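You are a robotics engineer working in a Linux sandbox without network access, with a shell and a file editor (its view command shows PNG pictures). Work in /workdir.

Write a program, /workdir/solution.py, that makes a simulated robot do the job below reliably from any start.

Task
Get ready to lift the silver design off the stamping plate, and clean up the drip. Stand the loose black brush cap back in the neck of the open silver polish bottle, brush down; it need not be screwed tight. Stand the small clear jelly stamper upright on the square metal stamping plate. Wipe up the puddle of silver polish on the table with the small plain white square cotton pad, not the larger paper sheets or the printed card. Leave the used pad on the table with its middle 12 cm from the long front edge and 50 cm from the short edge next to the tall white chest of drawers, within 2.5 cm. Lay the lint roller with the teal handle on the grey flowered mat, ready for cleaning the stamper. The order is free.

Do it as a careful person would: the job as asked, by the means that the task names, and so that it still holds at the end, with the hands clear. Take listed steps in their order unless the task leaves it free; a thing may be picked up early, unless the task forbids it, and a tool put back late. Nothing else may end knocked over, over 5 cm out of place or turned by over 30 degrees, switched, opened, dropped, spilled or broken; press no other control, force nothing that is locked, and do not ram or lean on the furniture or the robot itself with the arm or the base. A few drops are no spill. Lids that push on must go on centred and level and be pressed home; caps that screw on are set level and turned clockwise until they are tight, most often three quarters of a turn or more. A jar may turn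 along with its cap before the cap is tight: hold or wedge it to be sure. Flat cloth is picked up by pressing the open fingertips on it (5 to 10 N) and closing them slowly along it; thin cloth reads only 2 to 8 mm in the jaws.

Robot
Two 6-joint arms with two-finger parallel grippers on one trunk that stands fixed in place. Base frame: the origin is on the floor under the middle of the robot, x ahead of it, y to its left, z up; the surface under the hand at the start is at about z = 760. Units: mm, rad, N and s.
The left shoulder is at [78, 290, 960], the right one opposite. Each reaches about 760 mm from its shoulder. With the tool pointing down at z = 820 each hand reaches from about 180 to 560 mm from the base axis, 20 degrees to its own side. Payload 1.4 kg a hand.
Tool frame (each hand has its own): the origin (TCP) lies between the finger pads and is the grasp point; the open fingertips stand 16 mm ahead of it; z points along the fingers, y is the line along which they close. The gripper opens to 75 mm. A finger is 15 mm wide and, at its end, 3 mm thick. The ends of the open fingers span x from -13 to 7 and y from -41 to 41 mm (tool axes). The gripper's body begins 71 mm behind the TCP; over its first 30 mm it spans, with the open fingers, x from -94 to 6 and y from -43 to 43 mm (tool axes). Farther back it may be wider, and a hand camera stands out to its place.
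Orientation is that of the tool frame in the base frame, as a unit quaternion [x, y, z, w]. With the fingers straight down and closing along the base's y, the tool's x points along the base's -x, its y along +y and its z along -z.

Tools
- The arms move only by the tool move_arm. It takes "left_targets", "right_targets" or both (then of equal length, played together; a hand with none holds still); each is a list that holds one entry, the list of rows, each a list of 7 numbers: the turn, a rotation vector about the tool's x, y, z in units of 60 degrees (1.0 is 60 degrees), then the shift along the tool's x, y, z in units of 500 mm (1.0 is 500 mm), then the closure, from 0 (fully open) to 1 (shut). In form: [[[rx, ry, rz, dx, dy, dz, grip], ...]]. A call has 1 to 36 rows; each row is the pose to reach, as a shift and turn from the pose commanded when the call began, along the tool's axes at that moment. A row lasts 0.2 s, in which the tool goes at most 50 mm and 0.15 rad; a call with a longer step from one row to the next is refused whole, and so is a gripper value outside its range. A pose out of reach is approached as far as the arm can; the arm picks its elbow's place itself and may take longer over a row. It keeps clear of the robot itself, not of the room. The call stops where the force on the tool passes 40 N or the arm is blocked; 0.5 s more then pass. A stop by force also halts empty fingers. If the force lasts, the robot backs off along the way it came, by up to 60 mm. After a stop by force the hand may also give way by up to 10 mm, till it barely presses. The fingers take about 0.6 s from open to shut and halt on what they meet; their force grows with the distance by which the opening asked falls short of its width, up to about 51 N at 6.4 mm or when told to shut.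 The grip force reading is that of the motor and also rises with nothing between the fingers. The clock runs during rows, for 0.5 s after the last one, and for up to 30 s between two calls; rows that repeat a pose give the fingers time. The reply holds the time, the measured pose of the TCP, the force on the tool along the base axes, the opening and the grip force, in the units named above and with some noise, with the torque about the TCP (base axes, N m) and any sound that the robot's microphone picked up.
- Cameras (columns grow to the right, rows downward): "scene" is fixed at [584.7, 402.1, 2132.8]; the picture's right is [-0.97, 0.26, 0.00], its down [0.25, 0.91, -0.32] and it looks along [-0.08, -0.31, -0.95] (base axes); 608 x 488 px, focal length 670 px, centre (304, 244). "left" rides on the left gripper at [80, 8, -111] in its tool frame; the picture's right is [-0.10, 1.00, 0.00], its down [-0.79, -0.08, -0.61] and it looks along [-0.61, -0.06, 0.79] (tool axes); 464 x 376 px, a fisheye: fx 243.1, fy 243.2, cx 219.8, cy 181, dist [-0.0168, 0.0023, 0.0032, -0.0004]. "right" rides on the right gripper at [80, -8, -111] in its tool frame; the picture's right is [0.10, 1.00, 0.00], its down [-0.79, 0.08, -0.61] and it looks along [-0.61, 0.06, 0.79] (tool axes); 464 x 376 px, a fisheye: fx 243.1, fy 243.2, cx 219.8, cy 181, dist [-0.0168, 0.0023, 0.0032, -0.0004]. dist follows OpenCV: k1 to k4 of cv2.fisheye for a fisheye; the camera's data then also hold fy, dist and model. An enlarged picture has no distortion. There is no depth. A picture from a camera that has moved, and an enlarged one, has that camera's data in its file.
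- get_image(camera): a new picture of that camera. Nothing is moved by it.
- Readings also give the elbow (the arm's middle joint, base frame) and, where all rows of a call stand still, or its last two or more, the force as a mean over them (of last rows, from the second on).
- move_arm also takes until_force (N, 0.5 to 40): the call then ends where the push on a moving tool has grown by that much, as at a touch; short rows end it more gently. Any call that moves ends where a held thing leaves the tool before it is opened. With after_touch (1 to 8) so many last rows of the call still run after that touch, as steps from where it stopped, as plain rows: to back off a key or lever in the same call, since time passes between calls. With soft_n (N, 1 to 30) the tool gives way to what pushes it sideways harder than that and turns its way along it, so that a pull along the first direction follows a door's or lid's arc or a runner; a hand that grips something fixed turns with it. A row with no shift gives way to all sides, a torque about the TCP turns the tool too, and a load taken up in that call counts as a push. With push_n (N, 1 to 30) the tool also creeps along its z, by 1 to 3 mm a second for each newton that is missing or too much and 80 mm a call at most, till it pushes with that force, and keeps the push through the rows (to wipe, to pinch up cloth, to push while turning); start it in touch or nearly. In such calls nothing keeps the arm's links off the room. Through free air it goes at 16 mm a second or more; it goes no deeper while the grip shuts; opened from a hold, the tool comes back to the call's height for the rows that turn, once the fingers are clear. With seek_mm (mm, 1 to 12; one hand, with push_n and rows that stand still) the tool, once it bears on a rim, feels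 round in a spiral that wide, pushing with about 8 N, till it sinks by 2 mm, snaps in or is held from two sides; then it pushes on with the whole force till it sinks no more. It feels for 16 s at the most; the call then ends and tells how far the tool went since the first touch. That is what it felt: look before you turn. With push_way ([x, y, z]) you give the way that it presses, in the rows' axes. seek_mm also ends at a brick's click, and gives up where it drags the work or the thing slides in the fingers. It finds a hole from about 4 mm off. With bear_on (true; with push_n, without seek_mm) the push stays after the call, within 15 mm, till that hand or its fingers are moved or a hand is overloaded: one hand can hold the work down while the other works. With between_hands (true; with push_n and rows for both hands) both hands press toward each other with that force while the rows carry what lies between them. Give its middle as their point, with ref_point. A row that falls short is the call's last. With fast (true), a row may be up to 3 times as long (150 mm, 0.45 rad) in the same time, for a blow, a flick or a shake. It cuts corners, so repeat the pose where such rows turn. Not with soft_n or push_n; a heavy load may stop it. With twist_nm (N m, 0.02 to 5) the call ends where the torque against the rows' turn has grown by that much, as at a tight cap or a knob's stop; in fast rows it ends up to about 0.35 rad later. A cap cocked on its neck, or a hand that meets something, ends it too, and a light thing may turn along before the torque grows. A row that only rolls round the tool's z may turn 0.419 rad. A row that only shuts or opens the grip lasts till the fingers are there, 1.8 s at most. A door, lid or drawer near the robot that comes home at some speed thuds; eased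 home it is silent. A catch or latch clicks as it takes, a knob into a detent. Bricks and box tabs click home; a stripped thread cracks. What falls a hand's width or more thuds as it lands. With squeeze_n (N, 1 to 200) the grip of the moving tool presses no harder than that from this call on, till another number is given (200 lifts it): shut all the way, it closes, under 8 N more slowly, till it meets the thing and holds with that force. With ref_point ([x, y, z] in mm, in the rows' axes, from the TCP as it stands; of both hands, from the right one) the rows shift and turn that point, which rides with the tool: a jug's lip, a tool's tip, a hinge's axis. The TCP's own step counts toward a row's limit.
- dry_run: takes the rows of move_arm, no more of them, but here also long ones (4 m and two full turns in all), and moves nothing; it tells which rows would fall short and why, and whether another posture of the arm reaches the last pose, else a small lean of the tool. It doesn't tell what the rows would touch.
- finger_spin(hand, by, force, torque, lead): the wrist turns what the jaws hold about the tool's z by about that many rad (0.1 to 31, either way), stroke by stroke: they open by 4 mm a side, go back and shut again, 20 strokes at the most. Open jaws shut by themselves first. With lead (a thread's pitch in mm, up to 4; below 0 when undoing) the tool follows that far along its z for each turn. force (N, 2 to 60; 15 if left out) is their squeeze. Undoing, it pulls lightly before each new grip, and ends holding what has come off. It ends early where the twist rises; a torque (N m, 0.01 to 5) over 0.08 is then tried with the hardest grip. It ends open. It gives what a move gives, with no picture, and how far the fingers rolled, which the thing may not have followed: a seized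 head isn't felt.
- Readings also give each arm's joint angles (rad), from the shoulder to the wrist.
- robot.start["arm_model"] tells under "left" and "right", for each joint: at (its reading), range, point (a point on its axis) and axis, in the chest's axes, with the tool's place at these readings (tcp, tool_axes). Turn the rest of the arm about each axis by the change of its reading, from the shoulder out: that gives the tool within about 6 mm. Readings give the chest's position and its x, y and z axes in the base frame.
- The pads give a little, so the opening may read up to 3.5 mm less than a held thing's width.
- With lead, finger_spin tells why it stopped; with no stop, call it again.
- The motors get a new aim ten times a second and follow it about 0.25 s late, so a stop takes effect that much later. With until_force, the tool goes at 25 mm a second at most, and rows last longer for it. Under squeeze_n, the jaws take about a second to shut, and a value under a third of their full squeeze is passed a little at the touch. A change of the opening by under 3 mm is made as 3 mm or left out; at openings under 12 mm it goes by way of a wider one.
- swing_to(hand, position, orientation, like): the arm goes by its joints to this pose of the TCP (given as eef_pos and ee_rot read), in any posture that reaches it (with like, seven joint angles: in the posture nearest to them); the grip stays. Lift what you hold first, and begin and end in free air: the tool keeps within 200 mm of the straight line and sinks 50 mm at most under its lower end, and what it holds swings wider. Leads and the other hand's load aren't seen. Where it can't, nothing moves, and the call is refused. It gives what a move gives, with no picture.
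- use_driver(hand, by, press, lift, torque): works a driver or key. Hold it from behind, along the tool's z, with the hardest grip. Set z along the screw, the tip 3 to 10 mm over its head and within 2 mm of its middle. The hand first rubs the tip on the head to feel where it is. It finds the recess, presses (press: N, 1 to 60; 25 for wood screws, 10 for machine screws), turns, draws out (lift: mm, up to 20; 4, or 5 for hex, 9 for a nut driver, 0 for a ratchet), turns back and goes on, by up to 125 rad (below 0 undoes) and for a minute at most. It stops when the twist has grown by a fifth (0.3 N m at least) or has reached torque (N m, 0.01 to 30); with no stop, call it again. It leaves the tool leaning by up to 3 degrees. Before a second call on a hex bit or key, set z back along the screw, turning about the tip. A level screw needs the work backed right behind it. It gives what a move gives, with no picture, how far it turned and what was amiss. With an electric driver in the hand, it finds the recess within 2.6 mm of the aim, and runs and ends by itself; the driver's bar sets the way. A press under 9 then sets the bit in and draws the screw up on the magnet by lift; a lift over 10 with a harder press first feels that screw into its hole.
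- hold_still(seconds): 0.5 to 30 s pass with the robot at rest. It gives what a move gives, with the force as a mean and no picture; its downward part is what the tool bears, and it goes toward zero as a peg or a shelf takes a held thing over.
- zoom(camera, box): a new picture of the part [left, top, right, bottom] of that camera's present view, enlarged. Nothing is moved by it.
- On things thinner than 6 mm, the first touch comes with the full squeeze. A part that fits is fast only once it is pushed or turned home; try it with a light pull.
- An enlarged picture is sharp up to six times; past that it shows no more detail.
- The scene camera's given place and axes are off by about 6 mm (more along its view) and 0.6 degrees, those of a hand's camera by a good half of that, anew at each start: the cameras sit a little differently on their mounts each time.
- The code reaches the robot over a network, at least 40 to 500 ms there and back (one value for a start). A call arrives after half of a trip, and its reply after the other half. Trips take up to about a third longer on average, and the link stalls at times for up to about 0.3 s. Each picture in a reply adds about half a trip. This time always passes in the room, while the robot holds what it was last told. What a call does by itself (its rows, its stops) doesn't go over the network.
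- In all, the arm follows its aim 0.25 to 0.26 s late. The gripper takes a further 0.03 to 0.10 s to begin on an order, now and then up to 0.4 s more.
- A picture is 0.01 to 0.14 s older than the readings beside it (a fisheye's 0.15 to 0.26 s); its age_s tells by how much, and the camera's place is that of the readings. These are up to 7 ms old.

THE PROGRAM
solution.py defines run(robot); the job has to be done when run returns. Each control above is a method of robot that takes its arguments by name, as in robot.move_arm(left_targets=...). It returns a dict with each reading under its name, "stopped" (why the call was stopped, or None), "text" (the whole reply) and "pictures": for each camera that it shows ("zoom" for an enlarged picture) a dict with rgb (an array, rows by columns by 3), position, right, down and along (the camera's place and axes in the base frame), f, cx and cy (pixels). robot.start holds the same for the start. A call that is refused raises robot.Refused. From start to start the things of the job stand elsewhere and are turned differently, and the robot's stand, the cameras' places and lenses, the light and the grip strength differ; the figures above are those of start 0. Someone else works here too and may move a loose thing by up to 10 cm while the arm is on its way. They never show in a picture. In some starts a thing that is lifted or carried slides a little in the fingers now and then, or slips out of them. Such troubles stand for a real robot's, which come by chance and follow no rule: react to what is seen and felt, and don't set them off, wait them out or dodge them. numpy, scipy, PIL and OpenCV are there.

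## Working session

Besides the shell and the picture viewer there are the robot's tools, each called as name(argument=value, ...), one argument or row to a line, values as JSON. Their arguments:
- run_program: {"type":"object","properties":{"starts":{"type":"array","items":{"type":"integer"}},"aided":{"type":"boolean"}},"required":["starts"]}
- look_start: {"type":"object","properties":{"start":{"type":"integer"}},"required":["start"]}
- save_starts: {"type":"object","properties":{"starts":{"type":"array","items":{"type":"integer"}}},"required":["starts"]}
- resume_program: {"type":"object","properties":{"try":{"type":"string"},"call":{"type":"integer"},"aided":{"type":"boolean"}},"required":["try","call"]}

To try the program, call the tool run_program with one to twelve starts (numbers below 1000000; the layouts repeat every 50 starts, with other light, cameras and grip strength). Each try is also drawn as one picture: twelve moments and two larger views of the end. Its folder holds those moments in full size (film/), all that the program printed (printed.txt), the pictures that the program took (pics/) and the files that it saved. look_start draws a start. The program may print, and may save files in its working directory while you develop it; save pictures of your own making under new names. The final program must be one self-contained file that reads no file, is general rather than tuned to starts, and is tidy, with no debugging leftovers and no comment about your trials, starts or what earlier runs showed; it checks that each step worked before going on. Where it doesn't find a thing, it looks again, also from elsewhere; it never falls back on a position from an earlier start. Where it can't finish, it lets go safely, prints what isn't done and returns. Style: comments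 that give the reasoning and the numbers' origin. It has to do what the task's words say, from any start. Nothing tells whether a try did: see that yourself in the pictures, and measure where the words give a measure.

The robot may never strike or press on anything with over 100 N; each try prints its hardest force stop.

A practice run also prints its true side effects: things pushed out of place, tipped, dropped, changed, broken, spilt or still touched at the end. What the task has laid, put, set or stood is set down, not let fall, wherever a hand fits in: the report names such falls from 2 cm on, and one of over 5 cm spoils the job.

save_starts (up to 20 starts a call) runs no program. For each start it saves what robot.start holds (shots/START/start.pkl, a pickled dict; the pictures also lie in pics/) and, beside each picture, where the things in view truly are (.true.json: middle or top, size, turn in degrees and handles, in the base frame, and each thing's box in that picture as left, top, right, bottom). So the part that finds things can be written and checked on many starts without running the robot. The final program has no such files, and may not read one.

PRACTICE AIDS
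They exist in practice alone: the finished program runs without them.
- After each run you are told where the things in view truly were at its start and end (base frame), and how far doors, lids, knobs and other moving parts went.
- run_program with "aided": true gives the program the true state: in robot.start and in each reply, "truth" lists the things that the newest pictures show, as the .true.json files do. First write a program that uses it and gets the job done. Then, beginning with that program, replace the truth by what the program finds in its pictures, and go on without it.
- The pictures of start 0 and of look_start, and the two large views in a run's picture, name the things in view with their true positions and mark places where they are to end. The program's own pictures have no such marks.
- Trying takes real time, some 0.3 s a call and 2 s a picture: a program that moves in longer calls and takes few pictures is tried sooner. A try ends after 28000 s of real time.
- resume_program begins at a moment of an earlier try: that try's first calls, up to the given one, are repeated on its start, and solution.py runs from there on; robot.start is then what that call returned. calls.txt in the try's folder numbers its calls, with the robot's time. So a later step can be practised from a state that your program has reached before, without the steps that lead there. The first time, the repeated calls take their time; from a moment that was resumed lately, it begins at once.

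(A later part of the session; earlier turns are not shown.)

View /workdir/v/b.png

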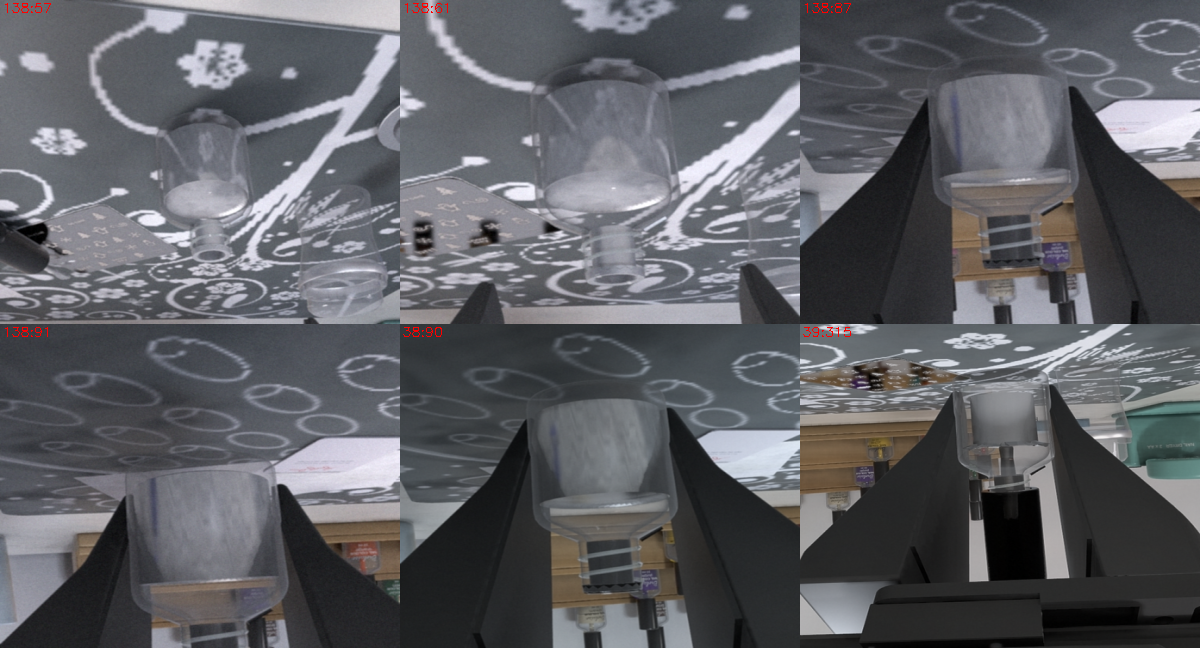

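```bash
cd /workdir && grep -A26 "ERRAND the lint" runs/061_start38/log.txt | cut -c1-150 | sed 's/SURVEY.*lint/SURVEY lint/' | head -44; echo; grep -A22 "ERRAND the lint" runs/061_start88/log.txt | cut -c1-150|head -20;  grep -h -A19 "ERRAND the stamper" runs/061_start{89,139}/log.txt | grep -v "reach 12"| cut -c1-130
```

```text
[345] ERRAND the lint roller left cost 5.9 lean at place 45 grip [-42.    4.7 791.2] goal [ -71.9  -96.9 -760. ] 112
[348]    no locate at [255.4 749.8 867. ]
[349]    fit the lint roller moved [-2.6 -0.9] [-0.4] score 0.57 reach 3 camz 907
[349]    fit the lint roller moved [-2.6 -0.9] [-0.4] score 0.57 reach 12 camz 907
[352]    no locate at [256.  754.2 826.1]
[352]   approach z 826 [-1.8 -1.9 -0.1] 0.8deg
[353]    fit the lint roller moved [-1.2  1.4] [0.4] score 0.48 reach 3 camz 866
[356]    no locate at [261.9 762.6 809.5]
[356]   approach z 807 [2.2 1.2 2.3] 0.9deg
[359]    no locate at [261.5 762.1 799.7]
[359]   settle x1 z 798 [ 0.8 -0.4  1.5]
[362]    no locate at [260.9 761.5 789.7]
[365]    no locate at [260.8 763.1 789.6]
[368]    no locate at [260.8 763.1 789.6]
[368]   settle x3 z 791 [ 0.1  0.6 -1.6]
[369]   jaws 0 16.8
[371]    no locate at [260.5 763.  789. ]
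[374]   jaws 44.0 43.5
[377] Could not lay the lint roller on the mat this time: the left arm was stopped: stopped in row 16 (left hand): the held thing left the tool; the c
[393] SURVEY lint roller [-312.5  372.2 -176.5] | cotton pad [-250.4 -146
[393] ERRAND the lint roller left cost 6.6 lean at place 45 grip [-42.    4.7 791.2] goal [ -71.9  -96.9 -760. ] 112
[396]    no locate at [256.5 761.5 861.4]
[397]    fit the lint roller moved [-0.5  0.1] [-0.6] score 0.34 reach 3 camz 902
[397]    fit the lint roller moved [-0.6  1.3] [2.] score 0.34 reach 12 camz 902
[400]    no locate at [264.5 768.1 831.5]
[400]   approach z 826 [0.1 1.2 5.3] 0.8deg
[401]    fit the lint roller moved [-1.8 -0.6] [2.3] score 0.34 reach 3 camz 872
[404]    no locate at [267.5 773.4 814.9]
[404]   approach z 807 [1.8 1.8 7.7] 1.6deg
[407]    no locate at [265.9 771.6 791.9]
[410]    no locate at [265.2 770.9 788.6]
[413]    no locate at [266.3 772.  793.5]
[413]   settle x3 z 798 [-0.4 -0.7 -4.8]
[416]    no locate at [266.6 772.4 795.2]
[419]    no locate at [266.3 773.1 795.5]
[422]    no locate at [267.5 773.4 796.3]
[422]   settle x3 z 791 [0.9 0.6 5. ]
[423]   jaws 0 0.0
[425]   jaws 44.0 44.4
[428] Could not lay the lint roller on the mat this time: the lint roller is not in the fingers as it should be
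[444] SURVEY lint roller [-312.7  377.1 -160.1] | cotton pad [-250.4 -146
[445]   edge [339.2 302.  760. ] [-1.  0.  0.] (array([123.3, 536.6, 760. ]), array([-1.,  0.,  0.]))
[447]   edge [276.  -77.3 760. ] [-0. -1.  0.] (array([ 331.7, -355.8,  760. ]), array([-0., -1.,  0.]))
[447] PAD GOAL error [  1.3 -11. ]

[508] ERRAND the lint roller left cost 5.8 lean at place 45 grip [-42.    4.7 791.2] goal [ -70.3  -90.2 -760. ] 112
[511]    no locate at [251.5 744.5 864.7]
[512]    fit the lint roller moved [-3.5 -0.3] [-0.2] score 0.51 reach 3 camz 904
[512]    fit the lint roller moved [-3.4 -0.2] [-0.2] score 0.51 reach 12 camz 904
[515]    no locate at [255.1 749.3 828.8]
[515]   approach z 826 [ 1.1 -1.4  2.5] 0.4deg
[516]    fit the lint roller moved [0.7 0.2] [0.3] score 0.45 reach 3 camz 869
[519]    no locate at [256.8 754.9 806.6]
[519]   approach z 807 [-1.   0.3 -0.6] 0.3deg
[522]    no locate at [260.4 758.7 804. ]
[525]    no locate at [259.9 756.2 797.8]
[525]   settle x2 z 798 [ 1.1  0.5 -0.5]
[528]    no locate at [256.9 755.  789.8]
[531]    no locate at [259.2 755.5 789.8]
[534]    no locate at [257.  755.1 786.7]
[534]   settle x3 z 791 [-1.8 -0.7 -4.5]
[535]   jaws 0 16.2
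[537]    no locate at [258.2 755.  787.4]
[541]    no locate at [458.8 270.3 880.3]
[541]   travelled, height 91 w 16.2
[231] ERRAND the stamper right cost 8.1 lean at place 64 grip [ -4.8 -11.6 809.9] goal [  -9.    11.5 -760. ] -30
[235]    fit the stamper moved [-0.5 -0.1] [] score 0.38 reach 3 camz 858
[238]   approach z 845 [ 0.1 -2.6  0.1] 0.4deg
[239]    fit the stamper moved [0.3 0.5] [] score 0.33 reach 3 camz 821
[242]   approach z 826 [ 0.5 -1.1  1.5] 0.3deg
[245]   settle x1 z 817 [ 0.5 -0.9  1.2]
[248]   settle x1 z 810 [ 1.1  1.  -0.1]
[249]   jaws 0 32.4
[255]   travelled, height 12 w 32.4
[256]    grip slip [-0.   0.2  0.6] 1.4 q 0.40 w 32.4
[257]    fit the plate moved [ 1.6 -3.8] [-1.4] score 0.36 reach 3 camz 798
[260]   approach z 824 [-2.6  0.1  3.3] 0.8deg
[261]    grip slip [-0.3  0.1  0.4] -0.3 q 0.45 w 32.4
[267]   settle x2 z 818 [1.3 0.9 1.2]
[271]   jaws 50.0 50.4
[287] SURVEY capped bottle [ -85.8 -152.5] | plate [-8.4  7.  36.4] | stamper [-5.7  7. ] | lint roller [-349.6  207.1  -26.9] | c
[287] ERRAND the capped bottle left cost 4.6 lean at place 50 grip [  0.   0. 782.] goal [ -91.    49.1 -761. ] 0
[291]    fit the capped bottle moved [-0.2 -0.2] [] score 0.34 reach 3 camz 857
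--
[221] ERRAND the stamper right cost 8.2 lean at place 64 grip [ -4.8 -11.6 809.9] goal [  -8.6   11.8 -760. ] -30
[225]    fit the stamper moved [-0.3  0.9] [] score 0.40 reach 3 camz 853
[228]   approach z 845 [ 1.5 -2.5  3.6] 0.4deg
[229]    fit the stamper moved [ 0.1 -0.1] [] score 0.44 reach 3 camz 825
[232]   approach z 826 [ 1.9 -0.5  6.9] 0.5deg
[241]   settle x3 z 817 [ 0.1  0.1 -2.1]
[250]   settle x3 z 810 [-0.4  0.6 -0.6]
[251]   jaws 0 32.7
[257]   travelled, height 12 w 32.7
[258]    grip slip [-0.1  0.1  0.5] 0.3 q 0.51 w 32.7
[259]    fit the plate moved [0.6 0. ] [0.6] score 0.33 reach 3 camz 794
[262]   approach z 817 [-1.7  0.5  8.2] 0.5deg
[263]    grip slip [-0.3  0.1  0.4] 0.1 q 0.50 w 32.7
[269]   settle x2 z 811 [ 0.8 -0.  -0.2]
[273]   jaws 50.0 49.8
[287] SURVEY capped bottle [ -82.9 -157.8] | plate [-8.6 11.4 36.8] | stamper [-6.3 12.9] | lint roller [-348.8  207.5  -27. ] | c
[287] ERRAND the capped bottle left cost 4.2 lean at place 50 grip [  0.   0. 782.] goal [ -90.8   49.5 -761. ] 0
[291]    fit the capped bottle moved [-0.6 -0.4] [] score 0.38 reach 3 camz 864
```

```bash
cd /workdir && python t74.py 061_start38 368 375 | cut -c1-200; python t75.py 061_start38:349,353,371,397,401,422
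```

```text
369 3 cmd [0. 0. 0.] pos [725.5 345.  790. ] F [3.6, -0.4, 0.6] [-0.02, 1.28, 0.75, 0.32, 1.59, -0.7] {'squeeze_n': 40} 
372 19 cmd [-22.5  -1.7 108.3] pos [706.4 344.1 867.2] F [-1.7, 0.0, 0.8] [-0.02, 1.07, 0.84, 0.45, 1.59, -0.7] {} stopped in row 16 (left hand): the held thing left the tool; the commanded pose is no
373 4 cmd [-0.1  0.  18. ] pos [702.3 344.2 870.5] F [-2.7, 0.1, -2.5] [-0.02, 1.07, 0.82, 0.5, 1.59, -0.7] {} 
374 3 cmd [0. 0. 0.] pos [702.6 344.2 872.4] F [4.6, 0.1, -0.5] [-0.02, 1.07, 0.82, 0.5, 1.59, -0.7] {} 
```

View /workdir/v/b.png

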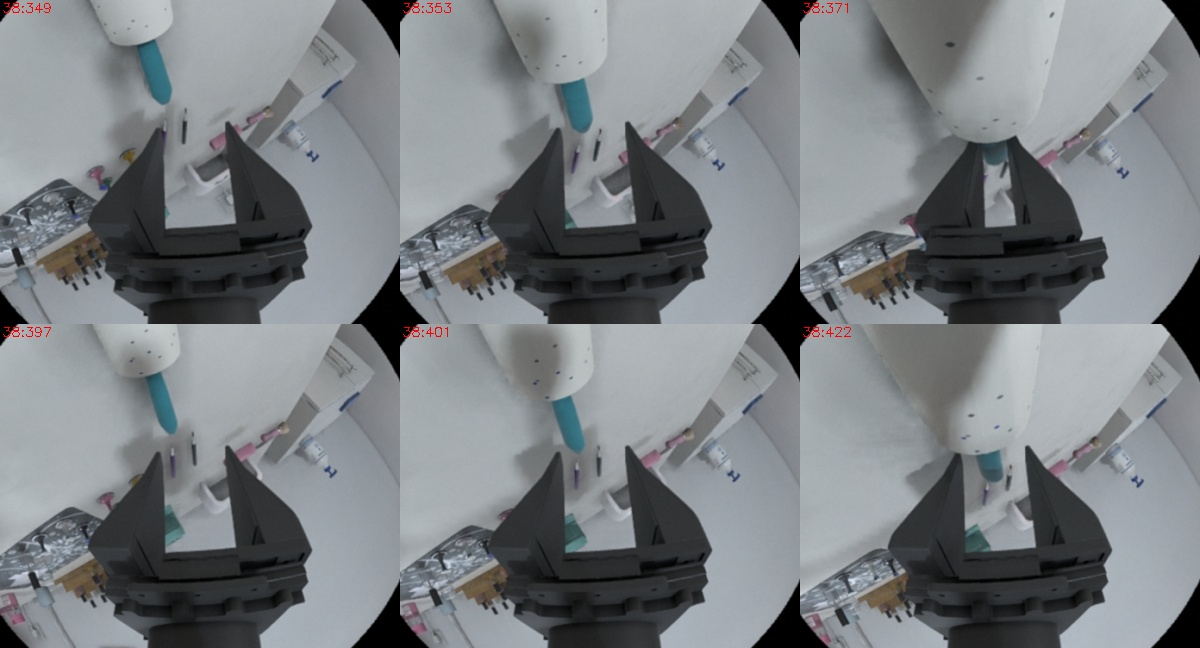

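```bash
cd /workdir && python - <<'E'
from ed import *
sub('g_errand.py','''    def goals(self):
        places = grid(''','''    def look_at_grip(self):
        """Glass shows too faintly to follow a slide; the soft arm takes one up as it sets the bottle down."""
        self.check_hold()

    def goals(self):
        places = grid(''')
E
cat > t107.py <<'E'
import dev,sys,pickle,numpy as np,time
np.set_printoptions(precision=2,suppress=True,linewidth=160)
M=dev.load()
j=M.Job(dev.Replay('061_start38')); S=M.Survey(j.mat,j.robot_stand,{},[]);arm=j.arms[1];x=S[M.ROLLER];R_=M.ROLLER
for OPEN,low in ((44,0),(40,8)):
    way, place, pitch, roll = M.combinations([1.0, -1.0], np.arange(-21.0, -71, -7),np.radians(np.arange(40, 151, 5)), np.radians(np.arange(-45, 46, 5)))
    R = M.turn(2, np.arccos(way)) @ M.grasp_axes(M.heading(0.0), -M.UP, pitch, roll)
    inward = M.unit(R[..., 2] * [0, 1, 1])
    tips = (M.FINGER[2:4] + [0, OPEN / 2 + 3, 0]) * [[[1, 1, 1]], [[1, -1, 1]]]
    lowest = (R[:, 2] @ tips.reshape(-1, 3).T).min(1)
    depth = (R_.z + lowest - 760 - 4.5+low*np.abs(np.sin(roll))) / np.cos(roll)
    p = place[:, None] * M.heading(0.0) + R_.z * M.UP + depth[:, None] * inward
    beyond=depth+((R@M.FINGER[2:4].T).transpose(0,2,1)*inward[:,None]).sum(-1).max(1)
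    hand, (sheets, handle) = M.hand_shape(arm, 10), R_.blocks(np.zeros(3))
    gap = np.minimum(M.clearance(hand, p, R, [sheets]), M.clearance(hand[hand[:, 2] < -50], p, R, [handle]))
    P,RR=M.compose(M.frame(x),(p,R));q,sp=arm.solve(P,RR);ok=np.isfinite(M.stretch(arm,P,RR))&(gap>2)
    print(OPEN,low,ok.sum())
    for k in sorted(np.flatnonzero(ok),key=lambda k:(abs(roll[k]),-sp[k]))[:9]: print('  place %d pitch %d roll %d beyond %.1f gap %.1f spare %.0f'%(place[k],round(np.degrees(pitch[k])),round(np.degrees(roll[k])),beyond[k],gap[k],sp[k]))
E
python t107.py; grep -B1 -m1 "neither" runs/061_start39/log.txt | cut -c1-200
```

```text
44 0 57
  place -28 pitch 55 roll 25 beyond 8.8 gap 3.0 spare 14
  place -35 pitch 55 roll 25 beyond 8.8 gap 5.6 spare 8
  place -28 pitch 55 roll 30 beyond 6.9 gap 2.9 spare 25
  place -35 pitch 55 roll 30 beyond 6.9 gap 5.6 spare 20
  place -42 pitch 55 roll 30 beyond 6.9 gap 10.8 spare 14
  place -28 pitch 60 roll 30 beyond 6.9 gap 4.9 spare 11
  place -49 pitch 55 roll 30 beyond 6.9 gap 10.8 spare 8
  place -35 pitch 60 roll 30 beyond 6.9 gap 8.4 spare 6
  place -28 pitch 55 roll 35 beyond 5.1 gap 2.7 spare 36
40 8 40
  place -35 pitch 55 roll 25 beyond 13.4 gap 4.7 spare 7
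  place -35 pitch 55 roll 30 beyond 12.7 gap 4.7 spare 18
  place -42 pitch 55 roll 30 beyond 12.7 gap 5.7 spare 12
  place -49 pitch 55 roll 30 beyond 12.7 gap 5.7 spare 7
  place -35 pitch 55 roll 35 beyond 12.1 gap 4.4 spare 28
  place -42 pitch 55 roll 35 beyond 12.1 gap 4.4 spare 22
  place -49 pitch 55 roll 35 beyond 12.1 gap 4.4 spare 17
  place -35 pitch 60 roll 35 beyond 12.1 gap 6.9 spare 15
  place -56 pitch 55 roll 35 beyond 12.1 gap 4.4 spare 11
[264] SURVEY capped bottle [ -86.  -157.7] | plate [-8.7 11.7 36.6] | stamper [-23.5 104.8] | lint roller [-347.4  209.8  -27.2] | cotton pad [-248.  -150.1    7.7] stands 3 puddles [819] scores  bott
[264] Could not stand the stamper on the plate this time: neither arm can take the stamper to its place
```

```bash
cd /workdir && cat > t108.py <<'E'
"replay a run with the code it ran with, up to a failing plan"
import dev,sys,pickle,numpy as np,glob,types
np.set_printoptions(precision=2,suppress=True,linewidth=160)
src=dev.source().replace('''    def look_at_grip(self):
        """Glass shows too faintly to follow a slide; the soft arm takes one up as it sets the bottle down."""
        self.check_hold()
''','')
M=types.ModuleType('m');exec(src,M.__dict__)
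j=M.Job(dev.Replay(sys.argv[1]))
def stop(): raise dev.End()
j.stand_stamper=stop
try: j.work()
except dev.End: pass
S=j.survey;x=S[M.STAMPER];arm=j.arms[0]
print(j.robot.n,arm.errors,arm.mount[0],np.linalg.norm(x-arm.shoulder[:2]-arm.errors[6:8]))
p,R,c=M.upright_grips(801.);P,RR=M.compose(M.frame(x),(p,R));q,sp=arm.solve(P,RR);balls=M.hand_shape(arm,50)
az=np.degrees(np.arctan2(R[:,1,2],R[:,0,2]))
for k in np.flatnonzero((np.abs(az-67.5)<1)&(sp>-1)&(R[:,2,0]<0)):
    g=lambda ob,b=balls: M.clearance(b,P[k:k+1],RR[k:k+1],ob)[0]
    print('   lean %.1f z %.0f spare %.1f %.1f table %.1f others %.1f'%(np.degrees(np.arccos(-R[k,2,2])),p[k,2],sp[k],arm.inverse(P[k]-arm.errors[6:9],RR[k])[1],g([M.TABLE],balls[balls[:,2]<-20]),g(S.obstacles(M.STAMPER))))
E
python t108.py 061_start39; python t75.py 061_start89:235,239,248,256,257,267
```

```text
264 [  0.01   0.01  -0.03  -0.03   0.03  -0.01  -6.2  -19.06   1.63   0.01  -0.  ] [  81.64   -8.23 -111.67] 742.194329904074
   lean 64.0 z 808 spare 0.5 0.5 table 2.2 others 37.2
   lean 64.0 z 810 spare 3.3 3.3 table 4.2 others 38.6
   lean 66.0 z 805 spare 1.7 1.7 table -5.7 others 34.1
   lean 66.0 z 808 spare 5.5 5.5 table -3.3 others 36.8
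   lean 66.0 z 809 spare 8.3 8.3 table -1.4 others 38.0
```

View /workdir/v/b.png

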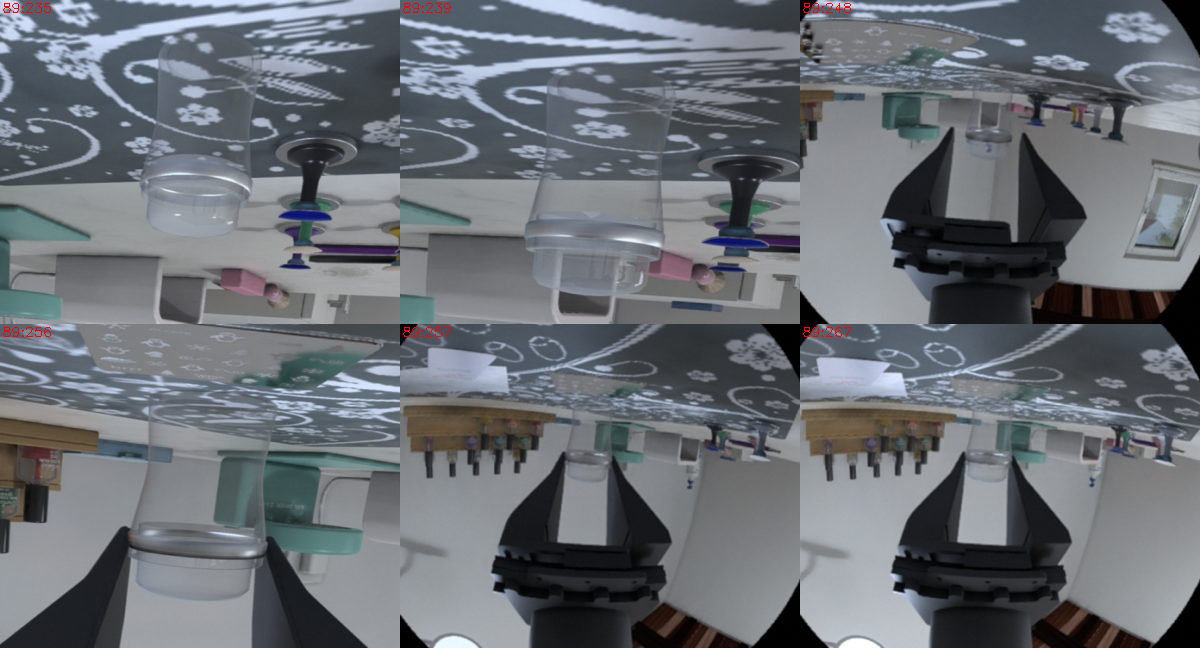

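```bash
cd /workdir && python - <<'E'
from ed import *
sub('g_errand.py','''np.radians(np.r_[-50:60:5, 60:67:2]),
                                        [0.0, 7.0, 11.0, 14.0])''','''np.radians(np.r_[-50:60:5, 60, 62:68]),
                                        [0.0, 7.0, 11.0, 14.0, 16.0, 18.0])''')
sub('g_errand.py','''        """By the handle, near to the roll, which is the heavy end, and as deep as the table allows."""
''','''        """By the handle, near to the roll, which is the heavy end, and as deep as the table allows.

        A rolled hand's lower finger rises as it closes, so that may begin right on the table.
        """
''')
sub('g_errand.py','np.radians(np.arange(-30, 31, 10)))','np.radians(np.arange(-40, 41, 10)))')
sub('g_errand.py','depth = (ROLLER.z + lowest - TABLE_Z - 4.5) / np.cos(roll)','depth = (ROLLER.z + lowest - TABLE_Z - 4.5 + 8 * np.abs(np.sin(roll))) / np.cos(roll)')
sub('g_errand.py','return p, R, np.where(gap > 6, cost, np.inf)','return p, R, np.where(gap > 3.5, cost + (gap < 6), np.inf)')
sub('h_job.py','SIDE_VIEWS = (-230, -430, 1000, 0.15), (-260, -480, 1020, 0.2), (-230, -470, 980, 0.1)','SIDE_VIEWS = (-230, -430, 1000, 0.15), (-260, -480, 1020, 0.2), (-230, -470, 980, 0.1), (-140, -420, 1010, 0.15)')
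sub('h_job.py','A robot that stands at a slant does not get to those places; it looks from where the hand parks.','A robot that stands at a slant does not get to all of those places; at need it looks from where it parks.')
E
python lint.py | tail -1; grep -n "PADSLIDE\|Could\|puddles" runs/061_start139/log.txt | sed 's/SURVEY.*cotton/cotton/; s/scores.*//' | cut -c1-130 | tail -9; grep -B12 "Could not wipe" runs/061_start139/log.txt | cut -c1-120; for s in 38 39 88 89 138; do grep -c PADSLIDE runs/061_start$s/log.txt; done
```

```text
2148 lines []
245:[576] PADSLIDE left cost 0.5 [[187.6 151.5  12. ]
294:[652] cotton pad [-288.5 -276.7   68.6] stands 3 puddles [618, 135] 
295:[652] PADSLIDE right cost 13.3 [[171.7 112.6  12. ]
323:[689] Could not wipe up the puddle this time: the cotton pad is not where it was
324:[700] cotton pad [-360.2 -277.    78. ] stands 3 puddles [] 
325:[700] PADSLIDE left cost 2.0 [[256.6 126.6   6. ]]
348:[744] cotton pad [-274.1 -275.5   72.2] stands 3 puddles [] 
349:[744] PADSLIDE left cost 0.1 [[256.6 126.6   6. ]]
375:[793] cotton pad [-293.6 -267.7   73. ] stands 3 puddles [] 
[669]    fit the cotton pad moved [ 7.5 -3.1] [13.7] score 0.04 reach 10 camz 886
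[669]    fit the cotton pad moved [-1.4 -0.6] [-0.4] score 0.04 reach 3 camz 886
[671]   jaws 32 31.5
[675]    no locate at [184.3 112.7 807.7]
[676]    fit the cotton pad moved [-1.   1.9] [-8.8] score 0.00 reach 5 camz 886
[676]    fit the cotton pad moved [  1.9 -10.6] [8.8] score 0.13 reach 10 camz 913
[676]   clings True lift [ 0.3 -1.3 26.5]
[679]   jaws 50 49.4
[683]    no locate at [182.1 117.3 815.1]
[684]    fit the cotton pad moved [-2.  -3.3] [11.7] score 0.07 reach 5 camz 890
[684]    fit the cotton pad moved [2.2 2.8] [9.1] score 0.51 reach 10 camz 919
[684]   clings False lift [ 0.6 -4.  29.4]
[689] Could not wipe up the puddle this time: the cotton pad is not where it was
1
2
1
1
2
```

```bash
cd /workdir && python - <<'E'
from ed import *
cut('h_job.py','        aside = 68 if','        slant = np.clip','''        lanes = [[stop(aside, along, 12) for along in (62, -62) if along < pad[1] + 30] for aside in (68, -68)]
        lane = min(lanes, key=lambda lane: any(from_stand(stop) < 53 for stop in lane))  # the hand needs that
''')
sub('h_job.py','''        pad, place = ((np''','''        def from_stand(stop):
            return self.robot_stand[0](np.array(stop))

        pad, place = ((np''')
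sub('h_job.py','self.robot_stand[0](np.array(stroke[1])) < 70)  # there it hides the pad','from_stand(stroke[1]) < 70)  # nearer, the stand hides the pad')
s=open('t103.py').read().replace("ims=(ims+[0*ims[0]]*3)[:3]","ims=(ims[:1]+[a for a in ims if a[60:150,190:240].mean()<0+ims[0][60:150,190:240].mean()-6]+[0*ims[0]]*3)[:3]")
open('t103.py','w').write(s)
E
python t103.py 061_start139 061_start39 061_start138 061_start88; grep -h "puddles" runs/061_start{39,138}/log.txt | sed 's/SURVEY.*cotton/cotton/; s/scores.*//' | awk '{print $0}' | uniq -f6 | cut -c1-100 | tail -12
```

```text
[582] cotton pad [-300.  -264.9    1.3] stands 3 puddles [152] 
[595] cotton pad [-300.  -264.8    1.5] stands 3 puddles [130] 
[53] cotton pad [-248.  -150.5    7.7] stands 3 puddles [1402] 
[117] cotton pad [-248.  -150.5    7.7] stands 3 puddles [1058] 
[169] cotton pad [-248.  -150.5    7.7] stands 3 puddles [1008] 
[222] cotton pad [-248.  -150.5    7.7] stands 3 puddles [1031] 
[278] cotton pad [-248.  -150.5    7.7] stands 3 puddles [943] 
[357] cotton pad [-235.8 -143.8    8. ] stands 3 puddles [913] 
[454] cotton pad [-281.4 -254.    10.5] stands 3 puddles [411, 239] 
[549] cotton pad [-285.8 -251.5   -0.8] stands 3 puddles [135] 
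[603] cotton pad [-285.9 -251.5   -0.8] stands 3 puddles [116] 
[658] cotton pad [-285.9 -251.6   -0.4] stands 3 puddles [104] 
```

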